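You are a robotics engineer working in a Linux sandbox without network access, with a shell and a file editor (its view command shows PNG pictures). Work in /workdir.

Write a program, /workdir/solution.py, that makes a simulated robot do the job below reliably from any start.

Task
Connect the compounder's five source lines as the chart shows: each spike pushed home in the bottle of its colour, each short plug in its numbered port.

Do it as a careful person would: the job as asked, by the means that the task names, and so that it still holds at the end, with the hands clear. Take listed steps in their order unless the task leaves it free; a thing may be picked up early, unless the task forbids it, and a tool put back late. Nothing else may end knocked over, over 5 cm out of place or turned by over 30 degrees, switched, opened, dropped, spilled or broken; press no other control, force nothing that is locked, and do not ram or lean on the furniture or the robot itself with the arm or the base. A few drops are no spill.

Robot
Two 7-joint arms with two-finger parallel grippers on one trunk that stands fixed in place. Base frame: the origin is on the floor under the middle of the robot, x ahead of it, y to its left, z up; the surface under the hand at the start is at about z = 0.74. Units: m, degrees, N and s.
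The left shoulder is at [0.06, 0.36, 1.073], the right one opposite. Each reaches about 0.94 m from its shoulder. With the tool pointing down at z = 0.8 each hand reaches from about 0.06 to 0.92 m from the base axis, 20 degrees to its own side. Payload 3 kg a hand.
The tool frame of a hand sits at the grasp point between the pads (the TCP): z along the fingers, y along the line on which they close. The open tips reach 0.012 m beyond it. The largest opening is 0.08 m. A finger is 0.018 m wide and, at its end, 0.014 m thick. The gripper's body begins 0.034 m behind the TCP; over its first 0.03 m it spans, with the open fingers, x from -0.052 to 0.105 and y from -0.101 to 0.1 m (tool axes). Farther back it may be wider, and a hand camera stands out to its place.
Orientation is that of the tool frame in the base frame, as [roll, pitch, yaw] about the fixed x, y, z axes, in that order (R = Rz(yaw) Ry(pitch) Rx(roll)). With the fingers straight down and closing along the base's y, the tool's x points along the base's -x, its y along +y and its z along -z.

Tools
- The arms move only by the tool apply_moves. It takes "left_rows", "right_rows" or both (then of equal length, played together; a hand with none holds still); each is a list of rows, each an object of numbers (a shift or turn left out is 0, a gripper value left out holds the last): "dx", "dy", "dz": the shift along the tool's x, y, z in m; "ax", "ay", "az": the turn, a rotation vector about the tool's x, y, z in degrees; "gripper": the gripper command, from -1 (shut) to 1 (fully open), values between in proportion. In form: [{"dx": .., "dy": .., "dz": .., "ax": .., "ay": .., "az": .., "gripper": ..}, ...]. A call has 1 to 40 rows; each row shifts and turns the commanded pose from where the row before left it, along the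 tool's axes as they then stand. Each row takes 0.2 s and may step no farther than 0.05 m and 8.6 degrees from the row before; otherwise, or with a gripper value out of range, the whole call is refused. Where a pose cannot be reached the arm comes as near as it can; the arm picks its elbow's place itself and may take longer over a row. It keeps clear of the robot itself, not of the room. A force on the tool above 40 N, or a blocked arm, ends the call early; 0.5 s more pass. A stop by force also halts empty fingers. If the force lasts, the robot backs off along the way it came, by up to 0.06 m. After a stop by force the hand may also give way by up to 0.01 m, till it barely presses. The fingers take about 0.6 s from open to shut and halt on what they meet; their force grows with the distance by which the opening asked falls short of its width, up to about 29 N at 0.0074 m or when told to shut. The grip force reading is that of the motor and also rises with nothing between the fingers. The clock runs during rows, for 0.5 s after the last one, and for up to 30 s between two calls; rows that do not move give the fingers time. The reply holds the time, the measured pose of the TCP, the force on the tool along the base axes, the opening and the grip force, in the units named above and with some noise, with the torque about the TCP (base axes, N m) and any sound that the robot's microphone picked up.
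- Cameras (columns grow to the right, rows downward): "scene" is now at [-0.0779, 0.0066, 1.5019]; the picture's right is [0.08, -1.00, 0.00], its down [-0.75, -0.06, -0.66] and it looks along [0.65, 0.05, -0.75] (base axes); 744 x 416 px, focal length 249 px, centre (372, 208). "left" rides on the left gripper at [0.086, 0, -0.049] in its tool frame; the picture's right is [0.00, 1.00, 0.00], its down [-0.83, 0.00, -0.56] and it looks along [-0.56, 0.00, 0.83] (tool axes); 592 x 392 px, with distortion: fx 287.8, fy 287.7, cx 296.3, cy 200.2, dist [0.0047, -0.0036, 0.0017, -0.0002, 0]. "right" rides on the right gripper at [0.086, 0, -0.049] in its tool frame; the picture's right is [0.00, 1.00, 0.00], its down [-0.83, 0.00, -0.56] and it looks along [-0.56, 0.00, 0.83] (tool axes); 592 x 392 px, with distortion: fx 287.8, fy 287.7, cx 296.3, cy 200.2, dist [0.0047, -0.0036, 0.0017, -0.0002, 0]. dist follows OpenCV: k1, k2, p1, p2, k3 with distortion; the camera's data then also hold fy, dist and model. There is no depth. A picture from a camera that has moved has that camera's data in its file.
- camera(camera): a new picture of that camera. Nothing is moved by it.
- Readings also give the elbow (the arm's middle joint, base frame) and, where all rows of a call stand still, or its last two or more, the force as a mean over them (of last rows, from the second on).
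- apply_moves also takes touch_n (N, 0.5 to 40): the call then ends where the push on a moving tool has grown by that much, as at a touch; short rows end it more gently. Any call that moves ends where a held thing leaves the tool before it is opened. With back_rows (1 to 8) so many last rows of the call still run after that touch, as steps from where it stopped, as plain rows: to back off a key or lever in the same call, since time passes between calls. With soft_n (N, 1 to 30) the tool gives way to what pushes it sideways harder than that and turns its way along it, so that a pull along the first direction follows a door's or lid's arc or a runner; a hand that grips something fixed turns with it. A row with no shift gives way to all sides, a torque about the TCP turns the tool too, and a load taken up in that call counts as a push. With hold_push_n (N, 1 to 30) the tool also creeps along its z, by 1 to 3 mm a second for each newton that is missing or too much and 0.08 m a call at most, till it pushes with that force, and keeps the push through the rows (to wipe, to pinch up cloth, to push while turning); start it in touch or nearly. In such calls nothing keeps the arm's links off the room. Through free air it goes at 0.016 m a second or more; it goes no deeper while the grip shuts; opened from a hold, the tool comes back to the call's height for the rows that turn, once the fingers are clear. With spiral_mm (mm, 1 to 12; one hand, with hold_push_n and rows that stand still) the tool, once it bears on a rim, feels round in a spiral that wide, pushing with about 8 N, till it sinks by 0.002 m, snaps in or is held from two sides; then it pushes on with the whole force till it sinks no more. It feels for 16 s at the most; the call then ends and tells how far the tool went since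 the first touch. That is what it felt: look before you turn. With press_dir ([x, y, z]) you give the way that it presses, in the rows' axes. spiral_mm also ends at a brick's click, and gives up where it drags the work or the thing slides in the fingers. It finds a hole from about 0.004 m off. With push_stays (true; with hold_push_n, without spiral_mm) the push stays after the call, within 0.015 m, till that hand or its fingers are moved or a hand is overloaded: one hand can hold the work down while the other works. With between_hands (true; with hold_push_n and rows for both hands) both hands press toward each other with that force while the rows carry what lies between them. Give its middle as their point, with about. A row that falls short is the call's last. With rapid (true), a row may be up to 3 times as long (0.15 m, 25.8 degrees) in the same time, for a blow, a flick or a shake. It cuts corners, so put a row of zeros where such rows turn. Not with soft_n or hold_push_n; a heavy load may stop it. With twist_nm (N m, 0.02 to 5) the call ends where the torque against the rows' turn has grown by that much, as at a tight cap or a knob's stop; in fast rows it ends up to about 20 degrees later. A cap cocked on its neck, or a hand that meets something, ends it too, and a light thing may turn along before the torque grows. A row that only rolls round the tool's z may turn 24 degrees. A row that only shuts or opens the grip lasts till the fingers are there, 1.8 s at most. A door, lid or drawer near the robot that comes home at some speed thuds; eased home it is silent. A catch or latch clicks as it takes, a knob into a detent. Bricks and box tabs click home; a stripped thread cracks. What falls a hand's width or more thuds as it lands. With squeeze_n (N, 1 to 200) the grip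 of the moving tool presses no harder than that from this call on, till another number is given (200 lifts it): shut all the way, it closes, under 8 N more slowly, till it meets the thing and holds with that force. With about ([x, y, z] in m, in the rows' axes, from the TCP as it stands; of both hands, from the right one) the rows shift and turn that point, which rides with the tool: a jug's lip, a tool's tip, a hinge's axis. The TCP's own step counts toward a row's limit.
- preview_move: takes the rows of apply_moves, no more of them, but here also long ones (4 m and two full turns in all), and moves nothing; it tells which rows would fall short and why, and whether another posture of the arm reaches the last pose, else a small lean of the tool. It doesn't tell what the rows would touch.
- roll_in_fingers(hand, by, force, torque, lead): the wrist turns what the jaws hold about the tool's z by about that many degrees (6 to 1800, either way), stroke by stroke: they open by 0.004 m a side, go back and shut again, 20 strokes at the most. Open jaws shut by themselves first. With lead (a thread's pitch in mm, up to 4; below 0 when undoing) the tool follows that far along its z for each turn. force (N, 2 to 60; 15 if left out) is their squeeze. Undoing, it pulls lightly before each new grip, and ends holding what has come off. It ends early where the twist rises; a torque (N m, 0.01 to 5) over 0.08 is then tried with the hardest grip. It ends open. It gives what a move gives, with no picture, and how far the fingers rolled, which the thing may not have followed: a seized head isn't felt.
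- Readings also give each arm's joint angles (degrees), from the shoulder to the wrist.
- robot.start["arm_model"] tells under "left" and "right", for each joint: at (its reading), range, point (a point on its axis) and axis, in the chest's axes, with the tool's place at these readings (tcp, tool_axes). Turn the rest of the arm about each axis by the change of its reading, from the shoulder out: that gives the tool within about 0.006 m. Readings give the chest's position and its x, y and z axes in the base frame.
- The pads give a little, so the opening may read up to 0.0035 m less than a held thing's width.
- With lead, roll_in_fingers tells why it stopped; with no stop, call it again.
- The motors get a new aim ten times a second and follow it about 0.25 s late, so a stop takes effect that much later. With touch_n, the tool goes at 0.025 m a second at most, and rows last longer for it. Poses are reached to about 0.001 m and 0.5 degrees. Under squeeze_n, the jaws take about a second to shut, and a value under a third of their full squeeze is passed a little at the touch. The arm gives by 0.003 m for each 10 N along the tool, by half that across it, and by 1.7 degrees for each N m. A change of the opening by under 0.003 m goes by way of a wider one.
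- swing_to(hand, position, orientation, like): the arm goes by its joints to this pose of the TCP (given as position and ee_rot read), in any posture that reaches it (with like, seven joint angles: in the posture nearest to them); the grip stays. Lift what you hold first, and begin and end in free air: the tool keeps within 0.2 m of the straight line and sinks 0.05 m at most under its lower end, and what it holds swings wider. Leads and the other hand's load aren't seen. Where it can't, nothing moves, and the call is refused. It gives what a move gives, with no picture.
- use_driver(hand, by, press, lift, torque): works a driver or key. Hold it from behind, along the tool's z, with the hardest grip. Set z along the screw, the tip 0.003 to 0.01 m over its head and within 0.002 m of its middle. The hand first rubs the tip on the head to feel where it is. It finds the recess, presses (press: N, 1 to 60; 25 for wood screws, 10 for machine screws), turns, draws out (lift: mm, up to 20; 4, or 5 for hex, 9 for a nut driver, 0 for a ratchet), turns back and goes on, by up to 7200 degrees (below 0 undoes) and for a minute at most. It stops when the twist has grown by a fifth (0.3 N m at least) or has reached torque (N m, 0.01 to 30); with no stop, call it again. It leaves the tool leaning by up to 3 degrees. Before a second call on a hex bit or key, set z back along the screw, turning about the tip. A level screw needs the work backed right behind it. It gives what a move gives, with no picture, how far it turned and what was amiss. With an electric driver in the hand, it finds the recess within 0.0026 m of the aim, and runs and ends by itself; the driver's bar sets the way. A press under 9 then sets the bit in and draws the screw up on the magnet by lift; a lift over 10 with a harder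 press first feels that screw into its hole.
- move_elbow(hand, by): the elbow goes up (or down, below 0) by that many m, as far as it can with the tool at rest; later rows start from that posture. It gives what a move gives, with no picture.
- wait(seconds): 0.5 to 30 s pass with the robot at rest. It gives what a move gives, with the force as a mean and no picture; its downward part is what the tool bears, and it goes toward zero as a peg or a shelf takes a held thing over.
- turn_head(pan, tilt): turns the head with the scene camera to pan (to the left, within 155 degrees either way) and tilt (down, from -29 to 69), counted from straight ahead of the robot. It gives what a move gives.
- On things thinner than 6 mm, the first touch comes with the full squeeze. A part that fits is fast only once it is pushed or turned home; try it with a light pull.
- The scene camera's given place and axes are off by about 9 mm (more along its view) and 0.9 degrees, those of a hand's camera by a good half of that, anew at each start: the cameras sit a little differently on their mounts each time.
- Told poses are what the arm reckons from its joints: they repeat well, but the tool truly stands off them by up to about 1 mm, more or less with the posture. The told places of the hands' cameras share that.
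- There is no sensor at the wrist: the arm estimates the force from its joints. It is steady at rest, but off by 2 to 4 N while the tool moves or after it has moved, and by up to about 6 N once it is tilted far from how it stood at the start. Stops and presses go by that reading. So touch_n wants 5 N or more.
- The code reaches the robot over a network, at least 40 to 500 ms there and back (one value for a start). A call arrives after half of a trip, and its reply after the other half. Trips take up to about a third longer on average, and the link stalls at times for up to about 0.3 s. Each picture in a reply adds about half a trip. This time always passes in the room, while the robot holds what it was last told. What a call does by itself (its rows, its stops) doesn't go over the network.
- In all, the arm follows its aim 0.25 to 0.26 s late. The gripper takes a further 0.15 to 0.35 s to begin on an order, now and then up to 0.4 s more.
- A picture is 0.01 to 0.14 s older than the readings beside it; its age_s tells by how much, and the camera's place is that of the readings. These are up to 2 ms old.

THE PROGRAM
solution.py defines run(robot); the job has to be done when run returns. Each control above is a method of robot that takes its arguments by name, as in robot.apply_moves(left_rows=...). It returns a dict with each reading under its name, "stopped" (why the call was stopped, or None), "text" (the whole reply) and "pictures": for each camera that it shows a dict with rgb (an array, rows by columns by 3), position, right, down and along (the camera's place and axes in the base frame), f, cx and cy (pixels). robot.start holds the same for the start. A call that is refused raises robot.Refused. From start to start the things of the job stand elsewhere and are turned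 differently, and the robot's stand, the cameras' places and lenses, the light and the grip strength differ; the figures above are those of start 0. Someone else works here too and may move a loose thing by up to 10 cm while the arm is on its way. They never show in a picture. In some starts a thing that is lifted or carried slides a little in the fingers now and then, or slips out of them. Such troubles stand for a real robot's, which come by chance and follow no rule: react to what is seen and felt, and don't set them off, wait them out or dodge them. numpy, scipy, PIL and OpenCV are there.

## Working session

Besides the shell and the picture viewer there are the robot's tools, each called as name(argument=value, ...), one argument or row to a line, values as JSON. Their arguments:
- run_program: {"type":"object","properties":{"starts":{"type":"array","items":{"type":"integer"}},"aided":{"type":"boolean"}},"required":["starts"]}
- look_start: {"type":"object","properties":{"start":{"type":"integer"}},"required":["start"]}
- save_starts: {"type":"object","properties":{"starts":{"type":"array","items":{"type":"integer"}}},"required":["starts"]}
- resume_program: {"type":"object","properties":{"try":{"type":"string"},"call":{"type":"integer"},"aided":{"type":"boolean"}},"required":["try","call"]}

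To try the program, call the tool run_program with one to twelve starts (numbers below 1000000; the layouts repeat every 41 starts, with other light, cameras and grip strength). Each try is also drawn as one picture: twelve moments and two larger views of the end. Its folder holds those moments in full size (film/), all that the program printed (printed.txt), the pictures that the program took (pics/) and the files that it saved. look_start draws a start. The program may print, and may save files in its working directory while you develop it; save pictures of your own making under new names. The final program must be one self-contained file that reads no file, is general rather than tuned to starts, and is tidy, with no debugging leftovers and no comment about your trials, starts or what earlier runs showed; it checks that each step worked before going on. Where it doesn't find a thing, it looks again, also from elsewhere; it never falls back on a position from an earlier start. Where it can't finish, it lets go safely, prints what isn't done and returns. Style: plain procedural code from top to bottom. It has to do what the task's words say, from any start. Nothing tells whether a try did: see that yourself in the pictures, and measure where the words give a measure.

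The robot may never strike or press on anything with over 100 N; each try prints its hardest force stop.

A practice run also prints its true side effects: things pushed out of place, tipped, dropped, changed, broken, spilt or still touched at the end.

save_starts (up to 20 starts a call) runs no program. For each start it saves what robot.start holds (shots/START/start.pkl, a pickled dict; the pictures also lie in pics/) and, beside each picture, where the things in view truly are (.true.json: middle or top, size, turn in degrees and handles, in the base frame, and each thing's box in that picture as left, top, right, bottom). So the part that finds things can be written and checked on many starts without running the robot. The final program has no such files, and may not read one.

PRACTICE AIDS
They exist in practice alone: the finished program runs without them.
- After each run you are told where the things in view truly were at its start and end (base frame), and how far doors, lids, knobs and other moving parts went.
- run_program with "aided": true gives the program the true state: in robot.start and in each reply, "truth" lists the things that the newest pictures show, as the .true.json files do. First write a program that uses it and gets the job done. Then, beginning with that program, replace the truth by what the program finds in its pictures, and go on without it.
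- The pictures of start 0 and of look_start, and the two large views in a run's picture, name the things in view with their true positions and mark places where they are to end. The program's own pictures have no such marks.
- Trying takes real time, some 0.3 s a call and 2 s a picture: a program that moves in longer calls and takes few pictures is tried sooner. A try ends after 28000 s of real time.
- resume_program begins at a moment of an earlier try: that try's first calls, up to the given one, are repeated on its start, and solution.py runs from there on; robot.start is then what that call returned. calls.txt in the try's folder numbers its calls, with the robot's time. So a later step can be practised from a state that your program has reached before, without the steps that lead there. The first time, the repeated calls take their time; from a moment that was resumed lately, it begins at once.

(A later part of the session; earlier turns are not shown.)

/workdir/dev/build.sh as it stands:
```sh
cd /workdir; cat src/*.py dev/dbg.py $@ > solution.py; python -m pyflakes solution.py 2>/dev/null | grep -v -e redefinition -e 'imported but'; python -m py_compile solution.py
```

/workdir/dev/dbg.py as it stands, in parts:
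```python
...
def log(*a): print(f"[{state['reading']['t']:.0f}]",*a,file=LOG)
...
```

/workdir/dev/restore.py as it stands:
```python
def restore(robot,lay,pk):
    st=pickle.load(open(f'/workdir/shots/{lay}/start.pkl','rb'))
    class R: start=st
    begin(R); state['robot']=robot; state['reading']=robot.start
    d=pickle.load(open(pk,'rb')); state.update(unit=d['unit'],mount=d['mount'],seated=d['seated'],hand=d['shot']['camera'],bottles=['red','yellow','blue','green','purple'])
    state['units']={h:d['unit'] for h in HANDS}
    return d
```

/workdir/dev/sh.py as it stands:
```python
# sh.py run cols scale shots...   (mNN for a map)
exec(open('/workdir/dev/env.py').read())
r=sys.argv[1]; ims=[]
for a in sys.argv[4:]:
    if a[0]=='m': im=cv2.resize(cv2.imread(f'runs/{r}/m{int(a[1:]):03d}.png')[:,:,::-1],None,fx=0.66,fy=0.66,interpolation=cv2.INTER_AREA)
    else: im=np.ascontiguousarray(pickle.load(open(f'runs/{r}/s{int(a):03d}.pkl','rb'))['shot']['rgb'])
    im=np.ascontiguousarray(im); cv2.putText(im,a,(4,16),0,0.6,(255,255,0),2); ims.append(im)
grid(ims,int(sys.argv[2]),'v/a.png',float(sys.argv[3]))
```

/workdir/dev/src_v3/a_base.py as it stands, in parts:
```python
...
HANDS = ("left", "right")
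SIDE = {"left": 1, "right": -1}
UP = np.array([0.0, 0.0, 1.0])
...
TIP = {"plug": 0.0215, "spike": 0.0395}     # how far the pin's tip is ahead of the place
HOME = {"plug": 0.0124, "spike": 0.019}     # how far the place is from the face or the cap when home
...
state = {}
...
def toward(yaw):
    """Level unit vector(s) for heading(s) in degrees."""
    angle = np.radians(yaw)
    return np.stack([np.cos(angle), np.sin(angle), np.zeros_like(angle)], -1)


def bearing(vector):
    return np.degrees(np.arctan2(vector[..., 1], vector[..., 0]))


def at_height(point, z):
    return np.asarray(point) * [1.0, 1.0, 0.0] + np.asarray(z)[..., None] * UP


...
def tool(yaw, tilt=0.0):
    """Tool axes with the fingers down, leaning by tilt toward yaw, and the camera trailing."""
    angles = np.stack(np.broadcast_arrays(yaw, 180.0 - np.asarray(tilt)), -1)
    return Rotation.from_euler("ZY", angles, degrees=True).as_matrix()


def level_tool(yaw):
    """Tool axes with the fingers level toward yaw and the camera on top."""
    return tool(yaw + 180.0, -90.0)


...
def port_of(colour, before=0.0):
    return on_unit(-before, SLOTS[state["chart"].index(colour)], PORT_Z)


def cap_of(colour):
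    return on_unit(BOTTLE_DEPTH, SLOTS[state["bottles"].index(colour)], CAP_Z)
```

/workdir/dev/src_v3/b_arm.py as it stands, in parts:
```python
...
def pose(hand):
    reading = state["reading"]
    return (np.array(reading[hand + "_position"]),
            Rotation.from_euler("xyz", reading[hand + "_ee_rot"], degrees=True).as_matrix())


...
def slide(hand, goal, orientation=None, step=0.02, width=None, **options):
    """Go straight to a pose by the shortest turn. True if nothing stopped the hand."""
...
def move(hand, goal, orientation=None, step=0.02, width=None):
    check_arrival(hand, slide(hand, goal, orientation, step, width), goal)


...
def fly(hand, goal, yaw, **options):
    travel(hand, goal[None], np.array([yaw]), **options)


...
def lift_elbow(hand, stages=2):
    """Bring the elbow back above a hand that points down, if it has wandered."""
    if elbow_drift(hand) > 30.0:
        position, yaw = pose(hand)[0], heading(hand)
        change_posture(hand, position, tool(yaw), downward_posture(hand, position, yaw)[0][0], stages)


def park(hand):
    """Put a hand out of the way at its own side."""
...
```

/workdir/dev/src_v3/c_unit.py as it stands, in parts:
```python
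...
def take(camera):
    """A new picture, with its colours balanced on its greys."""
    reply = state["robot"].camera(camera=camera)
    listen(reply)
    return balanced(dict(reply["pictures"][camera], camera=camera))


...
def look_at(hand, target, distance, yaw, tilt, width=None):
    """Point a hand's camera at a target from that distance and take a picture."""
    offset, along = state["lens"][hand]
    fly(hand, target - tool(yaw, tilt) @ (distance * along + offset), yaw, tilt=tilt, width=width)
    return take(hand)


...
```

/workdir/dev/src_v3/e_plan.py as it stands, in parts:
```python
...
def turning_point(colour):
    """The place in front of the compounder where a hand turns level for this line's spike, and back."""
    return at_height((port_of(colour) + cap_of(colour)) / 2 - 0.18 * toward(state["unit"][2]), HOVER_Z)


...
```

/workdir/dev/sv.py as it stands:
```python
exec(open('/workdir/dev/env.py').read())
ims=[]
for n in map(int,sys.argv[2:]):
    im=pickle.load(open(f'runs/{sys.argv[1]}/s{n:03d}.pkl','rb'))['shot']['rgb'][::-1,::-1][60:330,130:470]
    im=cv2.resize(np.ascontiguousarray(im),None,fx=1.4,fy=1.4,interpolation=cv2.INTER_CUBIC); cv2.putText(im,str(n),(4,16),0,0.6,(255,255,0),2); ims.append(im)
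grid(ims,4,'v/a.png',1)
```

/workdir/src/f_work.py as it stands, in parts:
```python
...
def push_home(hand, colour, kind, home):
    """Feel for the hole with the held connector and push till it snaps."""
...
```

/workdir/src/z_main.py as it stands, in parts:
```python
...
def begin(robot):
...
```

View /workdir/v/a.png

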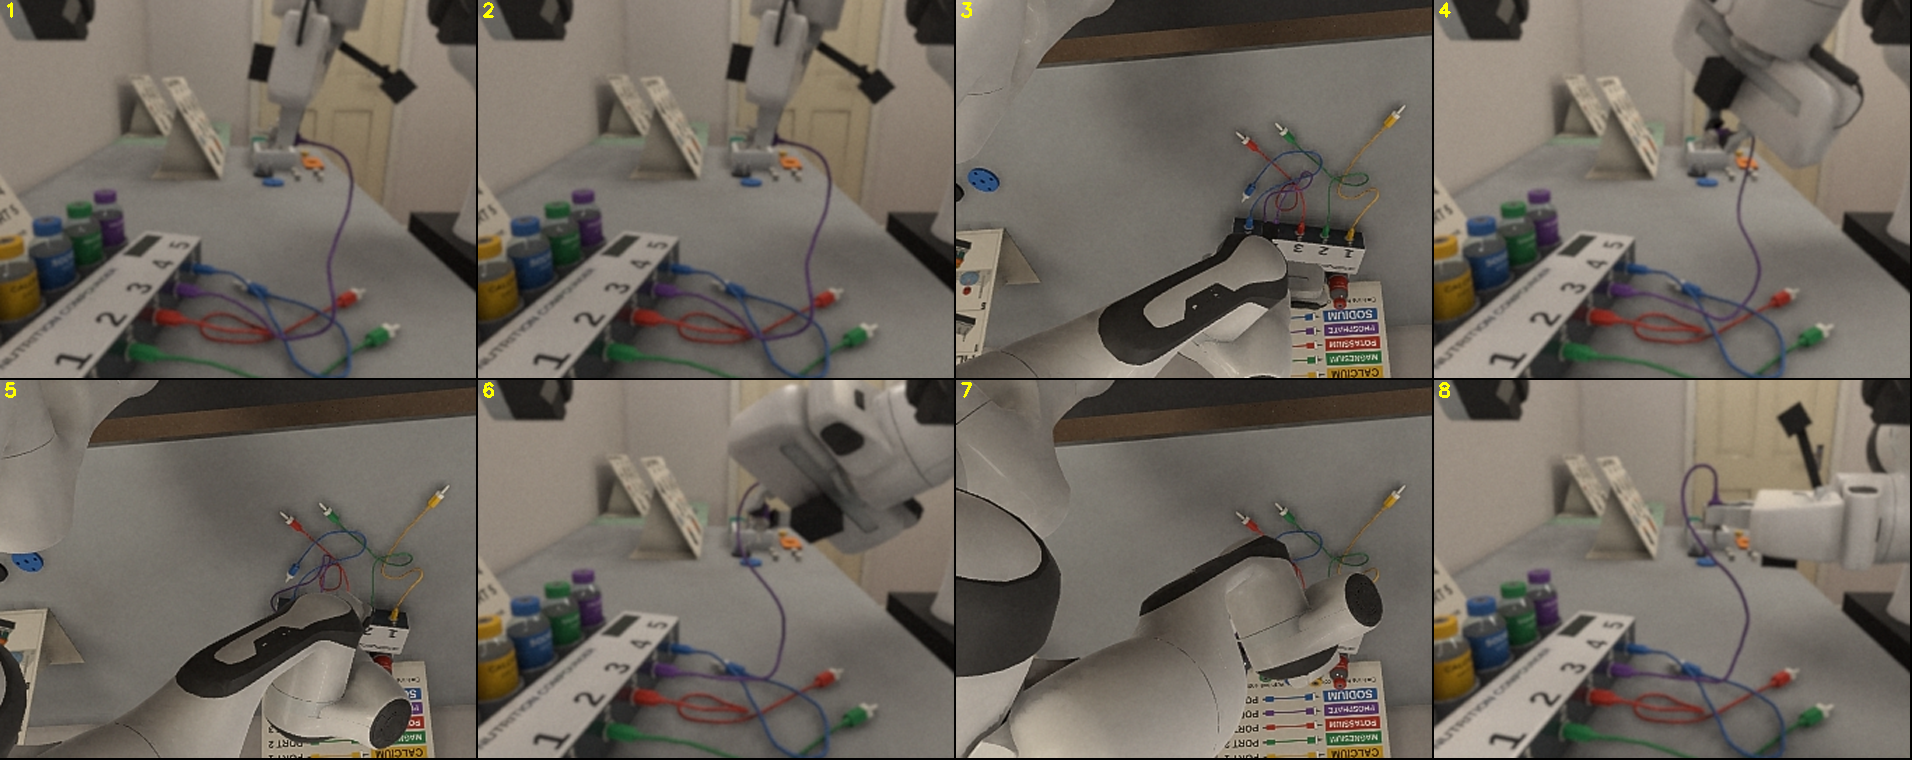

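```bash
cd /workdir && cat > dev/e16.py <<'E'
def run(robot):
    begin(robot); state['unit']=np.array([0.6,0,0]); 
    for h in HANDS: park(h)
    # cross-body reach
    for hand in HANDS:
        s=SIDE[hand]
        for y in (0.1,0.2,0.25,0.3,0.35,0.4):
            out=[]
            for yaw in (-60.,-110.,-160.):
                for z in (0.96,0.76):
                    goal=np.array([0.36,-s*y,z])
                    if z>0.9 and yaw==-60.: 
                        try: fly(hand,np.array([0.4,-s*0.1,0.96]),s*-100.); lift_elbow(hand)
                        except Exception as e: log('x',e)
                    p,o=pose(hand); rows=[]
                    pts=[at_height(goal,0.96),goal]+[goal-[0.01*k,0,0] for k in range(1,19)]
                    for q in pts:
                        R=tool(s*yaw); sh=o.T@(q-p); tu=Rotation.from_matrix(o.T@R).as_rotvec(degrees=True)
                        rows.append(dict(zip(("dx","dy","dz","ax","ay","az"),map(float,(*sh,*tu))))); p,o=q,R
                    r=robot.preview_move(**{hand+'_rows':rows})
                    log(hand,y,yaw,z,r['text'][:260].replace('\n',' | '))
        park(hand)
    hand='right'; place=np.array([0.42,-0.05,1.0])
    fly(hand,place,0.0); take('scene')
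    # close-ups of the right hand, which points down
    tgt=place+[0.03,0,0.05]
    for yaw,tilt,d in ((-90.,50.,0.3),(-110.,55.,0.28),(-140.,55.,0.28)):
        try: look_at('left',tgt,d,yaw,tilt)
        except Exception as e: log('x',e)
    park('left')
    for yaw in (60.,90.,120.,150.):
        try:
            fly(hand,np.array([0.42,-0.05,1.05]),yaw); look_at('left',np.array([0.42,-0.05,1.1]),0.25,-90.,56.)
        except Exception as e: log('x',e)
        fly('left',np.array([0.44,0.45,1.1]),-90.)
E
sh dev/build.sh dev/e16.py; grep -n -e swing_to -e camera runs/027_start48/calls.txt | awk '$2>1195 && $2<1240'
```

```text
596:596 1199.1 s camera
597:597 1200.9 s swing_to
598:598 1202.7 s swing_to
599:599 1204.5 s swing_to
601:601 1206.6 s camera
611:611 1235.8 s swing_to
613:613 1237.6 s camera
```

run_program(
  starts=[0],
  aided=true,
)

```text
start 0: the program ran to its end; ended at 126 s after 118 calls; force stops 0; side effects: none; picture: runs/028_start0/film.png
truly, at the start (base frame, m): red source line middle [0.536, -0.242, 0.743]; red line spike middle [0.664, -0.271, 0.747], turned -113.0 degrees; red line plug middle [0.645, -0.311, 0.746], turned -113.0 degrees; yellow source line middle [0.496, 0.404, 0.743]; yellow line spike middle [0.624, 0.374, 0.747], turned -113.0 degrees; yellow line plug middle [0.605, 0.335, 0.746], turned -113.0 degrees; blue source line middle [0.648, -0.331, 0.743]; blue line spike middle [0.78, -0.323, 0.747], turned -118.0 degrees; blue line plug middle [0.757, -0.361, 0.746], turned -118.0 degrees; green source line middle [0.635, -0.211, 0.743]; green line spike middle [0.745, -0.178, 0.747], turned -61.0 degrees; green line plug middle [0.764, -0.218, 0.746], turned -61.0 degrees; purple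 source line middle [0.614, 0.255, 0.743]; purple line spike middle [0.742, 0.286, 0.747], turned -86.0 degrees; purple line plug middle [0.743, 0.242, 0.746], turned -86.0 degrees; potassium bottle middle [0.688, 0.152, 0.814], turned -80.0 degrees
truly, at the end (base frame, m): red source line middle [0.536, -0.242, 0.743]; red line spike middle [0.664, -0.271, 0.747], turned -113.0 degrees; red line plug middle [0.645, -0.311, 0.746], turned -113.0 degrees; yellow source line middle [0.496, 0.404, 0.743]; yellow line spike middle [0.624, 0.374, 0.747], turned -113.0 degrees; blue source line middle [0.648, -0.331, 0.743]; blue line spike middle [0.78, -0.323, 0.747], turned -118.0 degrees; blue line plug middle [0.757, -0.361, 0.746], turned -118.0 degrees; green source line middle [0.635, -0.211, 0.743]; purple source line middle [0.614, 0.255, 0.743]; nutrition compounder middle [0.665, 0.032, 0.771], turned -80.0 degrees; carrying knob middle [0.66, 0.46, 0.773], turned 90.0 degrees; magnesium bottle middle [0.719, -0.016, 0.814], turned -80.0 degrees; sodium bottle middle [0.708, 0.04, 0.814], turned -80.0 degrees; green vial adapter middle [0.6, 0.523, 0.754], turned 90.0 degrees; calcium bottle middle [0.698, 0.096, 0.814], turned -80.0 degrees
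```

```bash
cd /workdir && cut -c1-230 runs/028_start0/log.txt | awk 'NR<=4 || /shot| x /'; python - <<'E'
import re
for l in open('/workdir/runs/028_start0/log.txt'):
    m=re.match(r'\[\d+\] (left|right) (\S+) (\S+) (\S+) (.*)',l)
    if m:
        r=re.search(r'[Rr]ows? (\d+)',m[5]); print(m[1],m[2],m[3],m[4],'x<',round(0.36-0.01*(int(r[1])-2),2) if r else None, end=' ; ' if (m[3],m[4])!=('-160.0','0.76') else '\n')
E
python dev/sh.py 028_start0 4 0.8 2 3 4 5 6 7 8
```

```text
[15] left 0.1 -60.0 0.96 every row is in reach
[15] left 0.1 -60.0 0.76 every row is in reach
[15] left 0.1 -110.0 0.96 every row is in reach
[15] left 0.1 -110.0 0.76 every row is in reach
[72]    shot 1 scene
[78]    shot 2 left
[80]    shot 3 left
[82]    shot 4 left
[100]    shot 5 left
[108]    shot 6 left
[116]    shot 7 left
[123]    shot 8 left
left 0.1 -60.0 0.96 x< None ; left 0.1 -60.0 0.76 x< None ; left 0.1 -110.0 0.96 x< None ; left 0.1 -110.0 0.76 x< None ; left 0.1 -160.0 0.96 x< None ; left 0.1 -160.0 0.76 x< None
left 0.2 -60.0 0.96 x< 0.23 ; left 0.2 -60.0 0.76 x< None ; left 0.2 -110.0 0.96 x< None ; left 0.2 -110.0 0.76 x< None ; left 0.2 -160.0 0.96 x< None ; left 0.2 -160.0 0.76 x< None
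left 0.25 -60.0 0.96 x< 0.24 ; left 0.25 -60.0 0.76 x< 0.23 ; left 0.25 -110.0 0.96 x< 0.21 ; left 0.25 -110.0 0.76 x< None ; left 0.25 -160.0 0.96 x< 0.19 ; left 0.25 -160.0 0.76 x< None
left 0.3 -60.0 0.96 x< 0.23 ; left 0.3 -60.0 0.76 x< 0.25 ; left 0.3 -110.0 0.96 x< 0.25 ; left 0.3 -110.0 0.76 x< 0.22 ; left 0.3 -160.0 0.96 x< 0.19 ; left 0.3 -160.0 0.76 x< 0.2
left 0.35 -60.0 0.96 x< 0.23 ; left 0.35 -60.0 0.76 x< 0.25 ; left 0.35 -110.0 0.96 x< 0.24 ; left 0.35 -110.0 0.76 x< 0.25 ; left 0.35 -160.0 0.96 x< 0.22 ; left 0.35 -160.0 0.76 x< 0.21
left 0.4 -60.0 0.96 x< 0.37 ; left 0.4 -60.0 0.76 x< 0.37 ; left 0.4 -110.0 0.96 x< 0.37 ; left 0.4 -110.0 0.76 x< 0.37 ; left 0.4 -160.0 0.96 x< 0.37 ; left 0.4 -160.0 0.76 x< 0.37
right 0.1 -60.0 0.96 x< None ; right 0.1 -60.0 0.76 x< None ; right 0.1 -110.0 0.96 x< None ; right 0.1 -110.0 0.76 x< None ; right 0.1 -160.0 0.96 x< None ; right 0.1 -160.0 0.76 x< None
right 0.2 -60.0 0.96 x< 0.23 ; right 0.2 -60.0 0.76 x< None ; right 0.2 -110.0 0.96 x< None ; right 0.2 -110.0 0.76 x< None ; right 0.2 -160.0 0.96 x< None ; right 0.2 -160.0 0.76 x< None
right 0.25 -60.0 0.96 x< 0.24 ; right 0.25 -60.0 0.76 x< 0.23 ; right 0.25 -110.0 0.96 x< 0.21 ; right 0.25 -110.0 0.76 x< None ; right 0.25 -160.0 0.96 x< 0.19 ; right 0.25 -160.0 0.76 x< None
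right 0.3 -60.0 0.96 x< 0.23 ; right 0.3 -60.0 0.76 x< 0.25 ; right 0.3 -110.0 0.96 x< 0.26 ; right 0.3 -110.0 0.76 x< 0.22 ; right 0.3 -160.0 0.96 x< 0.2 ; right 0.3 -160.0 0.76 x< 0.2
right 0.35 -60.0 0.96 x< 0.23 ; right 0.35 -60.0 0.76 x< 0.25 ; right 0.35 -110.0 0.96 x< 0.24 ; right 0.35 -110.0 0.76 x< 0.25 ; right 0.35 -160.0 0.96 x< 0.23 ; right 0.35 -160.0 0.76 x< 0.21
right 0.4 -60.0 0.96 x< 0.37 ; right 0.4 -60.0 0.76 x< 0.37 ; right 0.4 -110.0 0.96 x< 0.37 ; right 0.4 -110.0 0.76 x< 0.37 ; right 0.4 -160.0 0.96 x< 0.37 ; right 0.4 -160.0 0.76 x< 0.37
```

View /workdir/v/a.png

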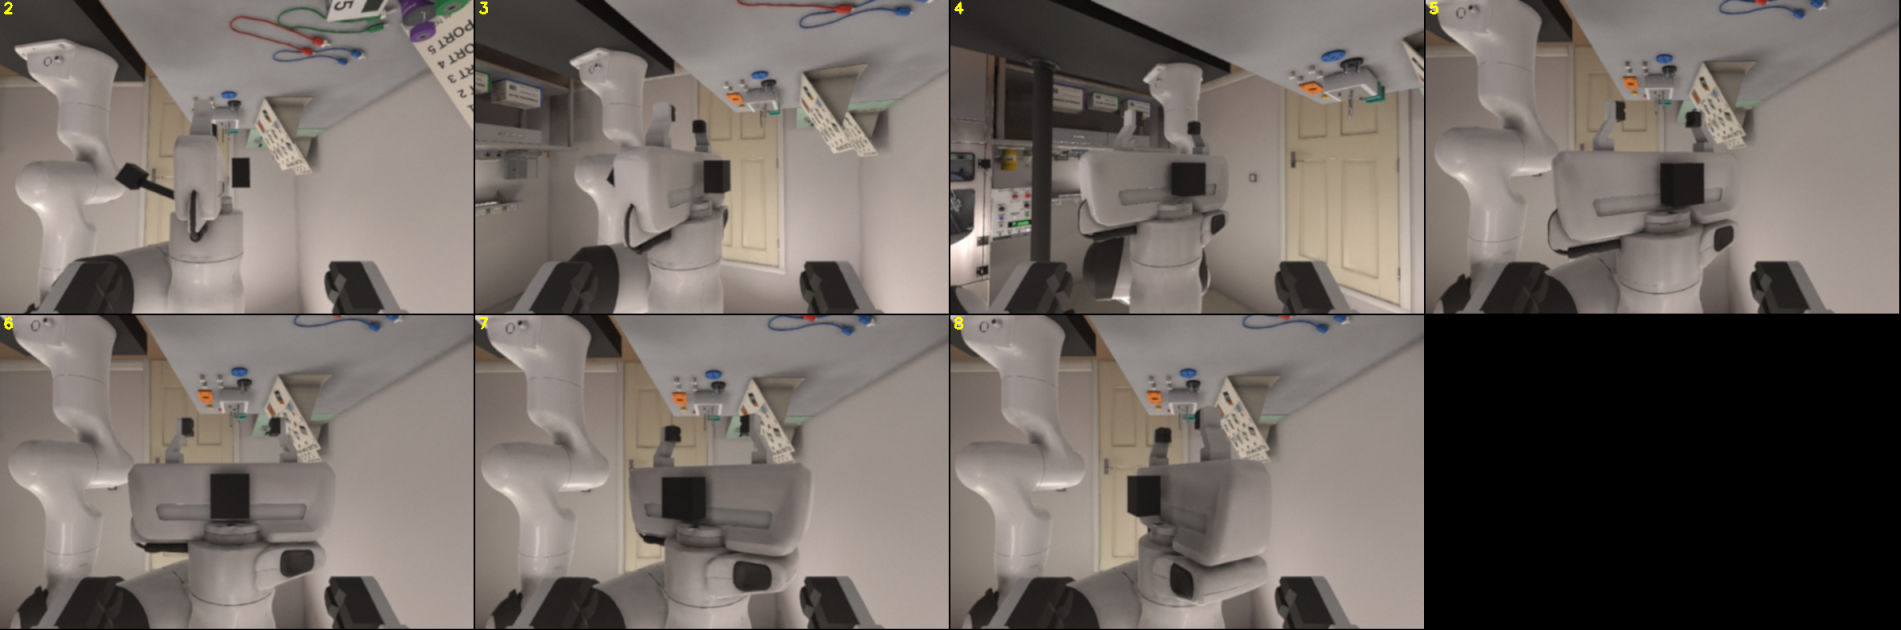

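```bash
cd /workdir && cat > dev/e17.py <<'E'
def setup(robot):
    if robot.start['t']<1000: lay,pk,hand,colour,dep=0,'027_start41/s061','right','yellow',0.007
    else: lay,pk,hand,colour,dep=7,'027_start48/s125','left','blue',0.0075
    restore(robot,lay,f'/workdir/runs/{pk}.pkl'); state['chart']=['yellow','green','red','purple','blue']; state['held']='spike'; state['hand']=hand
    w=HANDS[hand=='left']
    yaw=bearing(pose(hand)[1][:,2]); tgt=at_height((cap_of(colour)+port_of(colour))/2,0.87); tgt[0]-=0.02
    fly(w,np.array([0.55,tgt[1]+0.45*SIDE[w],1.05]),-90.*SIDE[w],tilt=30.,width=0.08)
    look_at(w,tgt,0.3,-90.*SIDE[w],54.)
    def side(tag): log(tag,pose(hand)[0],state['reading'][hand+'_force']); take(w)
    return hand,colour,dep,yaw,side
def run(robot):
    hand,colour,dep,yaw,side=setup(robot)
    ahead, level = toward(yaw), level_tool(yaw)
    move(hand, cap_of(colour) - 0.12 * ahead + 0.08 * UP, level); side('near')
    cap = cap_of(colour) - dep * ahead
    move(hand, cap - 0.06*ahead + 0.07 * UP, level); side('mid')
    move(hand, cap + 0.06 * UP, level); side('above')
    slide(hand, cap + (TIP["spike"] + 0.003) * UP, level, step=0.004, touch_n=10.0)
    push_home(hand, colour, "spike", cap + HOME["spike"] * UP); side('in')
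    position, orientation = pose(hand)
    place, yaw = turning_point(colour), state["unit"][2]
    over_housing = place + 0.16 * toward(yaw)
    slide(hand, position - 0.04 * orientation[:, 2], step=0.015); side('back')
    slide(hand, (over_housing+pose(hand)[0])/2); side('half')
    slide(hand, over_housing); side('over')
    for a in (30,60,90):
        slide(hand, over_housing, orientation @ Rotation.from_euler("z", -a * SIDE[hand], degrees=True).as_matrix()); side('roll')
    slide(hand, over_housing + 0.06*UP); side('lift')
E
sh dev/build.sh dev/restore.py dev/e17.py
```

```text
(no output)
```

resume_program(
  try="027_start41",
  call=325,
  aided=true,
)

```text
start 41: the program ran to its end; ended at 659 s after 27 calls; force stops 1, the hardest at 40 N; side effects: sl yellow line is still touched; sl green line is still touched; picture: runs/029_start41/film.png
truly, at the start (base frame, m): red source line middle [0.536, -0.242, 0.743]; red line spike middle [0.664, -0.271, 0.747], turned -113.0 degrees; red line plug middle [0.645, -0.311, 0.746], turned -113.0 degrees; yellow source line middle [0.496, 0.404, 0.743]; yellow line spike middle [0.624, 0.374, 0.747], turned -113.0 degrees; yellow line plug middle [0.605, 0.335, 0.746], turned -113.0 degrees; blue source line middle [0.648, -0.331, 0.743]; blue line spike middle [0.78, -0.323, 0.747], turned -118.0 degrees; blue line plug middle [0.757, -0.361, 0.746], turned -118.0 degrees; green source line middle [0.635, -0.211, 0.743]; green line spike middle [0.745, -0.178, 0.747], turned -61.0 degrees; green line plug middle [0.764, -0.218, 0.746], turned -61.0 degrees; purple source line middle [0.614, 0.255, 0.743]; purple line spike middle [0.742, 0.286, 0.747], turned -86.0 degrees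; purple line plug middle [0.743, 0.242, 0.746], turned -86.0 degrees; potassium bottle middle [0.688, 0.152, 0.814], turned -80.0 degrees
truly, at the end (base frame, m): red source line middle [0.604, 0.1, 0.852]; red line spike middle [0.688, 0.152, 0.872], turned -84.0 degrees; yellow source line middle [0.586, 0.103, 0.883]; yellow line spike middle [0.698, 0.096, 0.872], turned 99.0 degrees; yellow line plug middle [0.557, 0.128, 0.771], turned -79.0 degrees; blue source line middle [0.471, -0.227, 0.747]; blue line spike middle [0.286, -0.305, 0.747], turned 87.0 degrees; blue line plug middle [0.599, -0.096, 0.771], turned -79.0 degrees; green source line middle [0.589, 0.094, 0.974]; green line spike middle [0.715, -0.011, 0.873], turned -77.0 degrees; green line plug middle [0.48, 0.137, 0.944], turned 77.0 degrees; purple source line middle [0.619, -0.026, 0.852]; purple line plug middle [0.588, -0.04, 0.772], turned 100.0 degrees; carrying knob middle [0.66, 0.46, 0.773], turned 90.0 degrees; potassium bottle middle [0.688, 0.152, 0.814], turned -80.0 degrees; calcium bottle middle [0.698, 0.096, 0.814], turned -80.0 degrees
```

resume_program(
  try="027_start48",
  call=599,
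  aided=true,
)

```text
start 48: the program ran to its end; ended at 1246 s after 27 calls; force stops 0; side effects: none; picture: runs/030_start48/film.png
truly, at the start (base frame, m): red source line middle [0.538, -0.347, 0.743]; red line spike middle [0.648, -0.275, 0.747], turned -67.0 degrees; red line plug middle [0.663, -0.317, 0.746], turned -67.0 degrees; yellow source line middle [0.735, 0.354, 0.743]; yellow line spike middle [0.851, 0.292, 0.747], turned -128.0 degrees; yellow line plug middle [0.822, 0.259, 0.746], turned -128.0 degrees; blue source line middle [0.504, -0.423, 0.743]; blue line spike middle [0.625, -0.373, 0.747], turned -77.0 degrees; blue line plug middle [0.633, -0.417, 0.746], turned -77.0 degrees; green source line middle [0.624, -0.189, 0.743]; green line spike middle [0.755, -0.175, 0.747], turned -94.0 degrees; green line plug middle [0.75, -0.218, 0.746], turned -94.0 degrees; purple source line middle [0.643, 0.202, 0.743]; purple line spike middle [0.744, 0.286, 0.747], turned -60.0 degrees; purple line plug middle [0.763, 0.247, 0.746], turned -60.0 degrees; phosphate bottle middle [0.717, -0.098, 0.814], turned -92.0 degrees
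truly, at the end (base frame, m): red source line middle [0.633, 0.109, 0.825]; red line spike middle [0.726, 0.13, 0.872], turned 99.0 degrees; red line plug middle [0.589, 0.021, 0.771], turned -93.0 degrees; yellow source line middle [0.426, 0.248, 0.751]; yellow line spike middle [0.235, 0.356, 0.747], turned -124.0 degrees; yellow line plug middle [0.594, 0.135, 0.771], turned 87.0 degrees; blue source line middle [0.646, -0.032, 0.838]; blue line spike middle [0.722, 0.016, 0.872], turned -151.0 degrees; blue line plug middle [0.585, -0.093, 0.772], turned -93.0 degrees; green source line middle [0.612, -0.01, 0.845]; green line spike middle [0.72, -0.041, 0.872], turned -84.0 degrees; green line plug middle [0.592, 0.078, 0.771], turned 88.0 degrees; purple source line middle [0.652, -0.036, 0.84]; purple line spike middle [0.717, -0.098, 0.872], turned -102.0 degrees; purple line plug middle [0.587, -0.036, 0.772], turned 88.0 degrees; phosphate bottle middle [0.717, -0.098, 0.814], turned -92.0 degrees
```

```bash
cd /workdir; cat runs/029_start41/log.txt | grep -v shot| cut -c1-150; cat runs/030_start48/log.txt | grep -v shot| cut -c1-150; python dev/sv.py 030_start48 2 3 4 5 6 7 8 9 10 11 12; cp v/a.png v/b.png; python dev/sv.py 029_start41 2 3 4 5 6 7 8 9 10 11 12
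```

```text
[640] near [0.5813 0.0741 0.9455] [0.4, -0.1, 0.6]
[641] mid [0.633  0.0819 0.9362] [-0.9, 0.7, -1.2]
[643] above [0.6926 0.0928 0.9257] [0.3, 0.3, -1.2]
[649]    pushed yellow spike [ 0.001  -0.0009  0.0004] ['heard: snap'] 5
[649] in [0.6926 0.0939 0.886 ] [0.9, -0.3, 0.6]
[650] back [0.6541 0.0869 0.8851] [2.4, 0.3, 0.1]
[652] half [0.6337 0.0976 0.9223] [1.6, -1.5, -3.1]
[653] over [0.613  0.107  0.9597] [2.8, -1.0, -2.9]
[655] roll [0.6147 0.1067 0.9585] [2.7, -3.8, -5.4]
[656]    !  ['heard: pop'] [0.6128 0.1094 0.9618] [1.8, -0.1, -1.2]
[656] roll [0.6128 0.1094 0.9618] [1.8, -0.1, -1.2]
[658] roll [0.6137 0.1071 0.9597] [1.5, 0.1, 0.4]
[659] lift [0.6128 0.1087 1.0203] [0.0, 0.6, -2.2]
[1214] near [0.6008 0.0202 0.9455] [-2.3, 1.3, 0.3]
[1215] mid [0.6534 0.0172 0.9354] [-2.9, 1.6, 0.6]
[1216] above [0.7133 0.0159 0.9259] [-2.5, 0.3, -0.3]
[1235]    pushed blue spike [-0.0022 -0.0012  0.0052] ['heard: snap'] 17
[1235] in [0.7184 0.0167 0.8829] [-1.3, 1.4, 0.6]
[1237] back [0.6783 0.0175 0.883 ] [-0.8, 0.5, 0.8]
[1238] half [ 0.6577 -0.01    0.9209] [-1.6, 1.5, -0.5]
[1239] over [ 0.6362 -0.0387  0.9603] [-1.0, 1.7, 0.0]
[1241] roll [ 0.6363 -0.0393  0.9596] [-1.5, 1.0, 1.4]
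[1243] roll [ 0.637  -0.0385  0.9597] [-1.8, 1.3, 0.6]
[1244] roll [ 0.6368 -0.0393  0.9605] [-1.6, 0.8, 0.1]
[1246] lift [ 0.6375 -0.0387  1.02  ] [-0.9, 1.5, 0.8]
```

View /workdir/v/a.png

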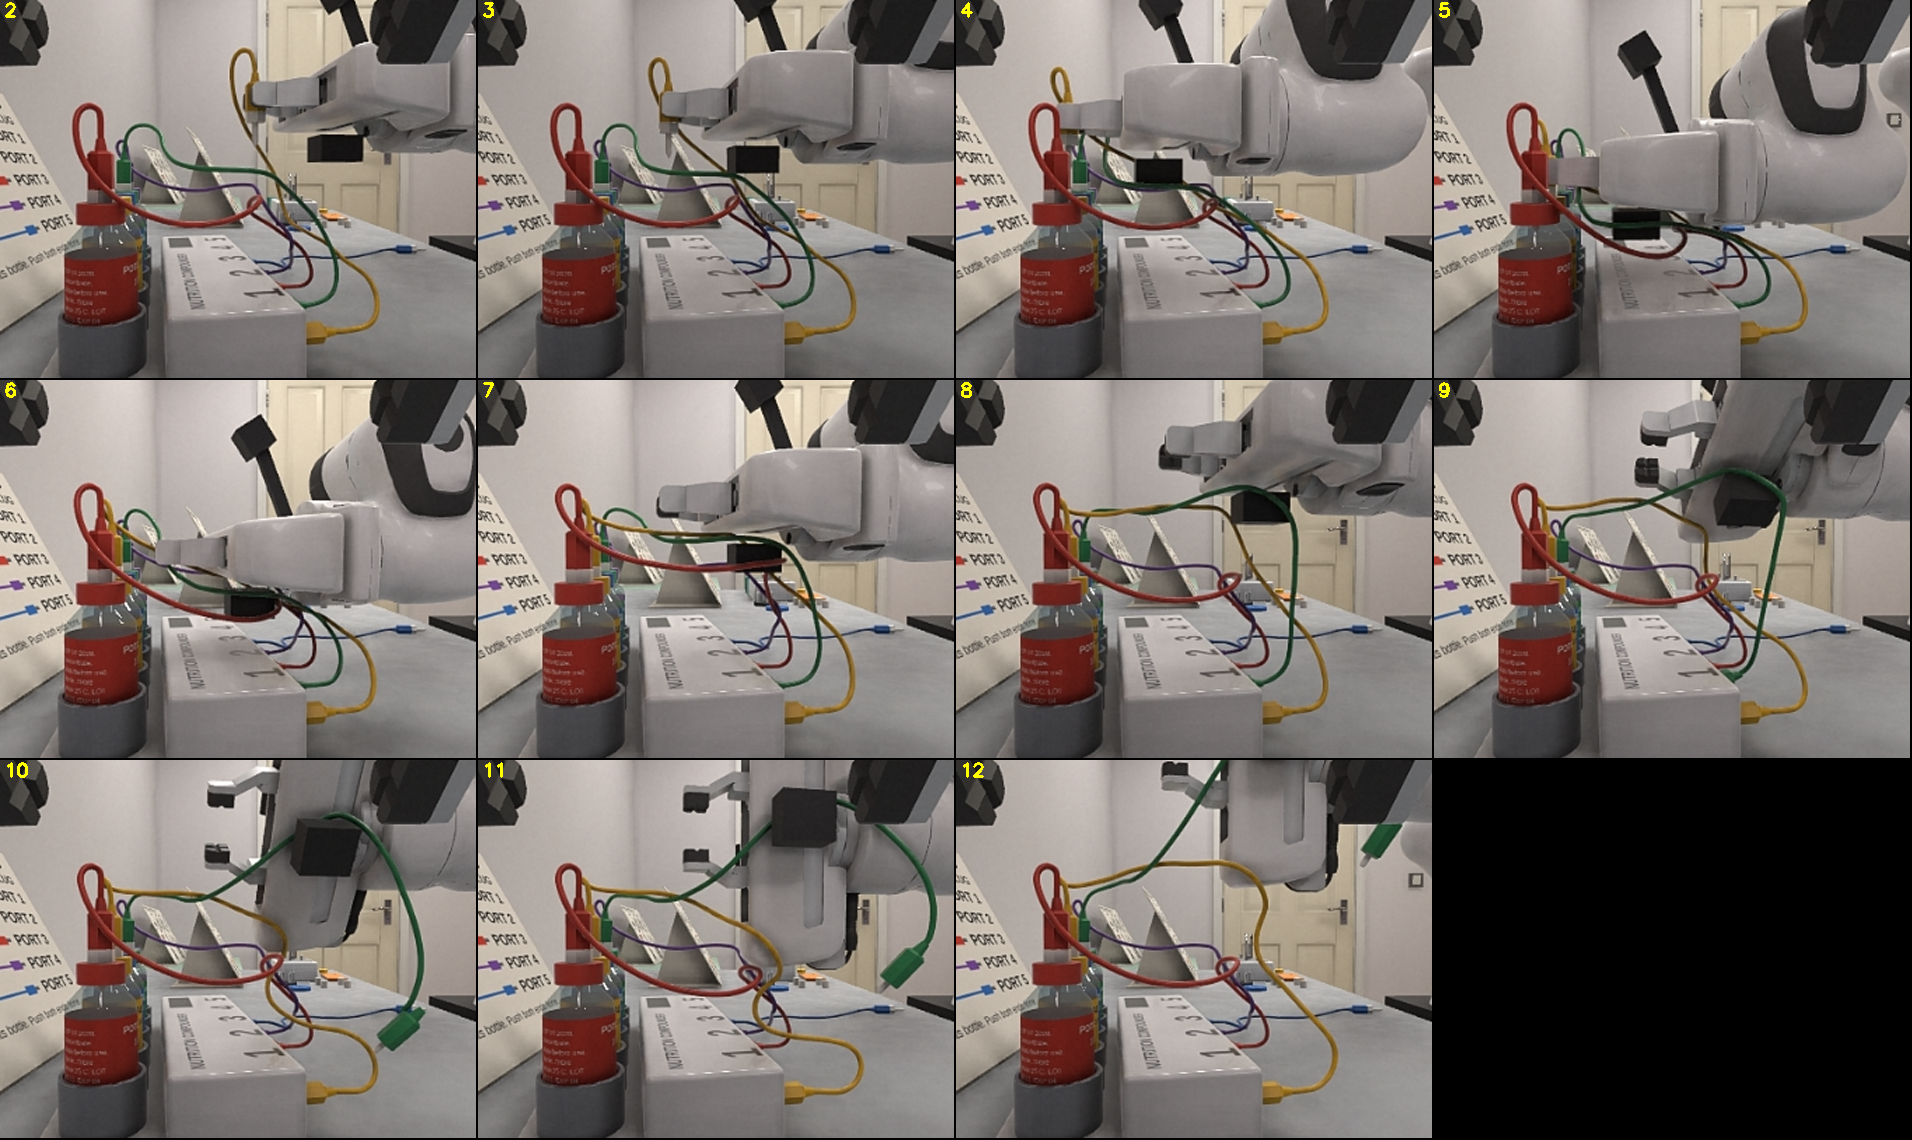

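View /workdir/v/b.png

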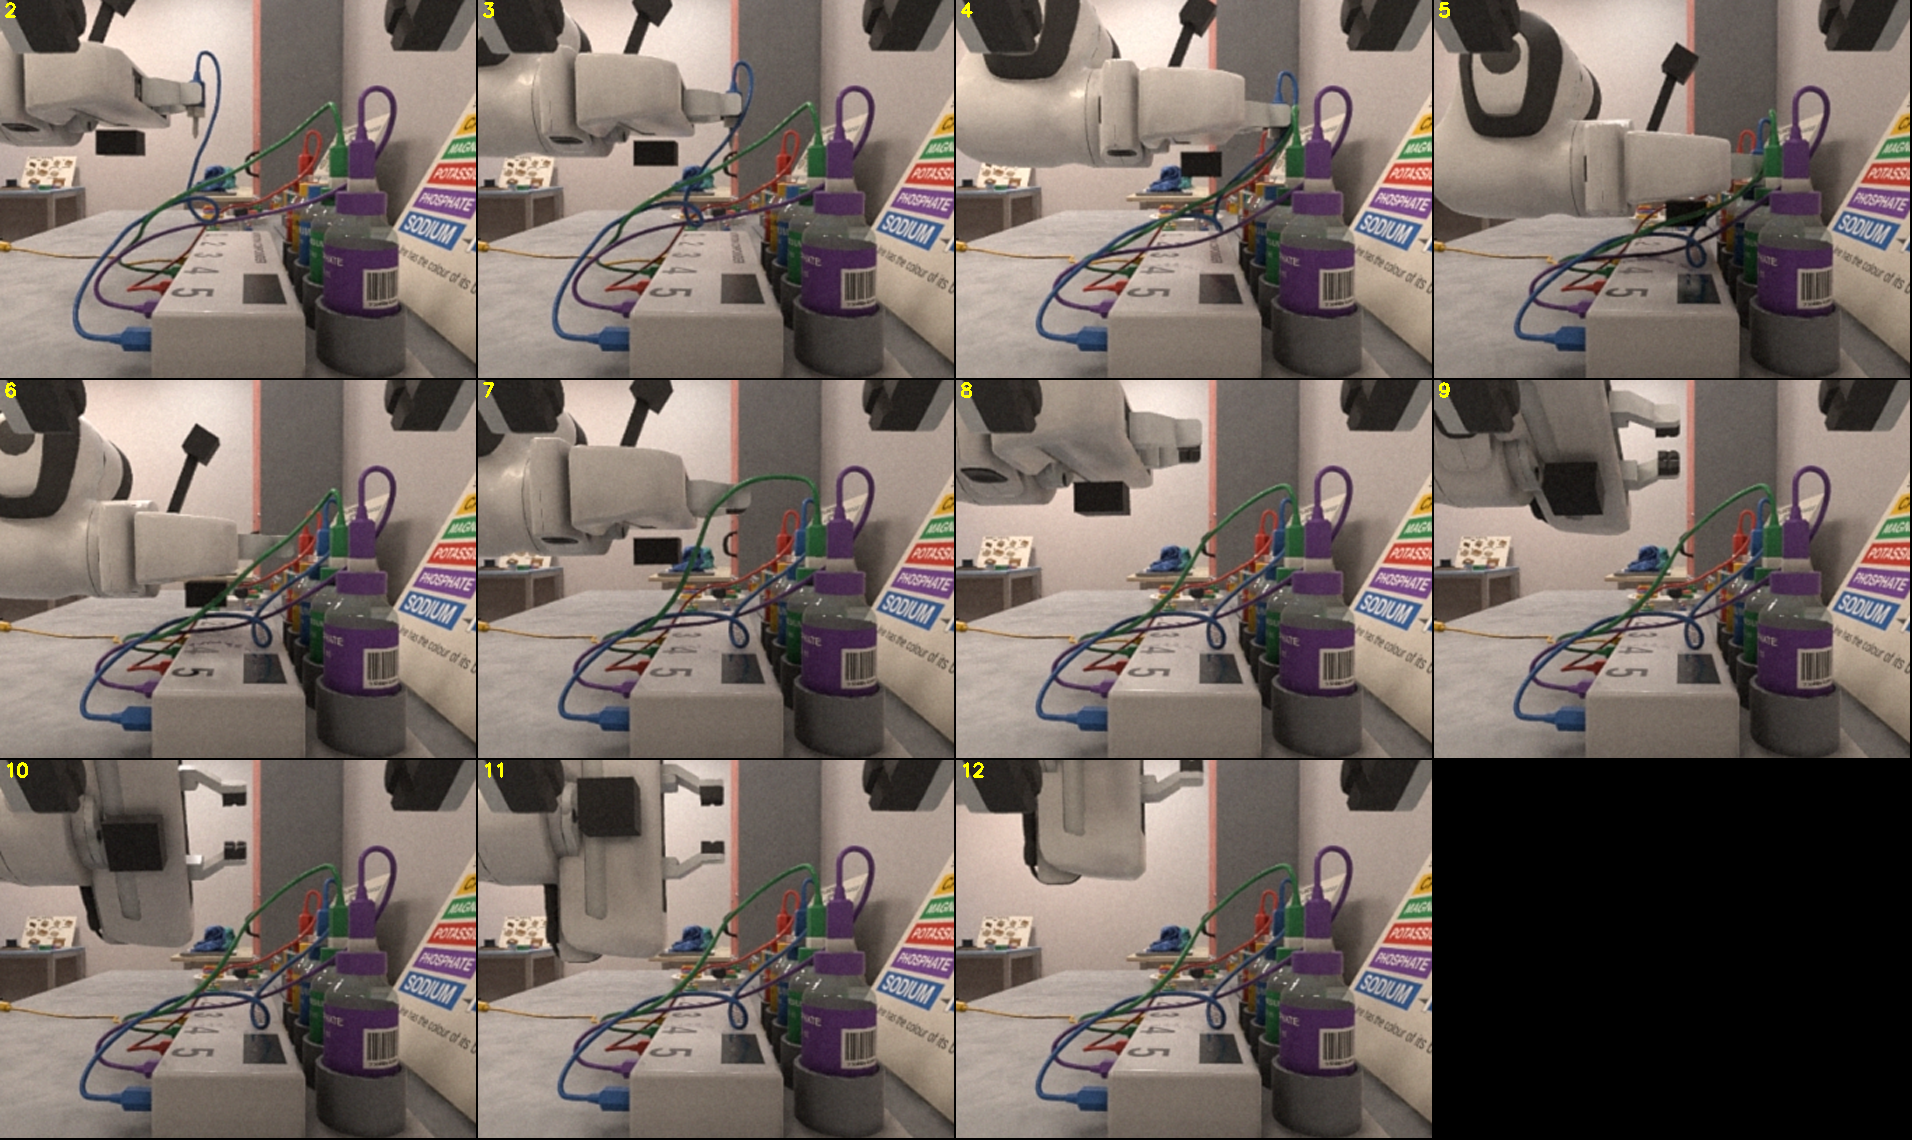

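```bash
cd /workdir && python - <<'E'
s=open('dev/e17.py').read()
s=s[:s.index('def run(robot)')]+'''def run(robot):
    hand,colour,dep,yaw,side=setup(robot)
    ahead, level = toward(yaw), level_tool(yaw)
    move(hand, cap_of(colour) - 0.12 * ahead + 0.08 * UP, level)
    cap = cap_of(colour) - dep * ahead
    move(hand, cap + 0.06 * UP, level)
    slide(hand, cap + (TIP["spike"] + 0.003) * UP, level, step=0.004, touch_n=10.0)
    push_home(hand, colour, "spike", cap + HOME["spike"] * UP); side('in')
    position, orientation = pose(hand)
    slide(hand, position - 0.045 * orientation[:, 2], step=0.015); side('back')
    low=at_height(pose(hand)[0],0.93)
    slide(hand, low); side('low')
    for a in (45,85,0,-45,-85):
        slide(hand, low, orientation @ Rotation.from_euler("z", -a * SIDE[hand], degrees=True).as_matrix()); side('roll')
    slide(hand, low + 0.07*UP-0.02*ahead,touch_n=5.0); side('lift')
    slide(hand, turning_point(colour) + 0.06*UP,touch_n=5.0); side('out')
'''
open('dev/e18.py','w').write(s)
E
sh dev/build.sh dev/restore.py dev/e18.py
```

```text
(no output)
```

resume_program(
  try="027_start41",
  call=325,
  aided=true,
)

```text
start 41: the program ran to its end; ended at 673 s after 27 calls; force stops 0; side effects: none; picture: runs/031_start41/film.png
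truly, at the start (base frame, m): red source line middle [0.536, -0.242, 0.743]; red line spike middle [0.664, -0.271, 0.747], turned -113.0 degrees; red line plug middle [0.645, -0.311, 0.746], turned -113.0 degrees; yellow source line middle [0.496, 0.404, 0.743]; yellow line spike middle [0.624, 0.374, 0.747], turned -113.0 degrees; yellow line plug middle [0.605, 0.335, 0.746], turned -113.0 degrees; blue source line middle [0.648, -0.331, 0.743]; blue line spike middle [0.78, -0.323, 0.747], turned -118.0 degrees; blue line plug middle [0.757, -0.361, 0.746], turned -118.0 degrees; green source line middle [0.635, -0.211, 0.743]; green line spike middle [0.745, -0.178, 0.747], turned -61.0 degrees; green line plug middle [0.764, -0.218, 0.746], turned -61.0 degrees; purple source line middle [0.614, 0.255, 0.743]; purple line spike middle [0.742, 0.286, 0.747], turned -86.0 degrees; purple line plug middle [0.743, 0.242, 0.746], turned -86.0 degrees; potassium bottle middle [0.688, 0.152, 0.814], turned -80.0 degrees
truly, at the end (base frame, m): red source line middle [0.617, 0.095, 0.847]; red line spike middle [0.688, 0.152, 0.872], turned -84.0 degrees; red line plug middle [0.578, 0.016, 0.771], turned -79.0 degrees; yellow source line middle [0.59, 0.061, 0.851]; yellow line spike middle [0.698, 0.096, 0.872], turned 100.0 degrees; yellow line plug middle [0.557, 0.128, 0.771], turned -79.0 degrees; blue source line middle [0.471, -0.227, 0.747]; blue line spike middle [0.286, -0.305, 0.747], turned 87.0 degrees; blue line plug middle [0.599, -0.096, 0.771], turned -79.0 degrees; green source line middle [0.628, 0.066, 0.857]; green line spike middle [0.719, -0.016, 0.872], turned -77.0 degrees; green line plug middle [0.566, 0.071, 0.772], turned 100.0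 degrees; purple source line middle [0.626, -0.029, 0.85]; purple line spike middle [0.729, -0.072, 0.872], turned 100.0 degrees; purple line plug middle [0.588, -0.04, 0.772], turned 100.0 degrees; carrying knob middle [0.66, 0.46, 0.773], turned 90.0 degrees
```

```bash
cd /workdir; cat runs/031_start41/log.txt | grep -v shot| cut -c1-150; python dev/sv.py 031_start41 2 3 4 5 6 7 8 9 10 11
```

```text
[648]    pushed yellow spike [ 0.001  -0.001   0.0009] ['heard: snap'] 5
[648] in [0.6931 0.0941 0.886 ] [0.4, 0.7, 0.7]
[650] back [0.6492 0.0864 0.8849] [1.8, -0.9, -0.5]
[651] low [0.6486 0.0861 0.9294] [1.5, 0.4, -1.9]
[653] roll [0.6496 0.0864 0.9306] [0.9, 0.0, -1.8]
[655] roll [0.6493 0.0844 0.9278] [2.1, -4.0, -3.6]
[658] roll [0.6487 0.0882 0.932 ] [1.1, 0.6, 0.1]
[660] roll [0.6489 0.0859 0.9303] [1.7, -0.4, -0.8]
[662] roll [0.6492 0.0864 0.9298] [1.1, 0.0, -0.5]
[665] lift [0.6297 0.0831 1.0001] [0.4, 0.3, -1.7]
[673] out [0.4554 0.0808 1.0189] [2.3, 0.4, -0.8]
```

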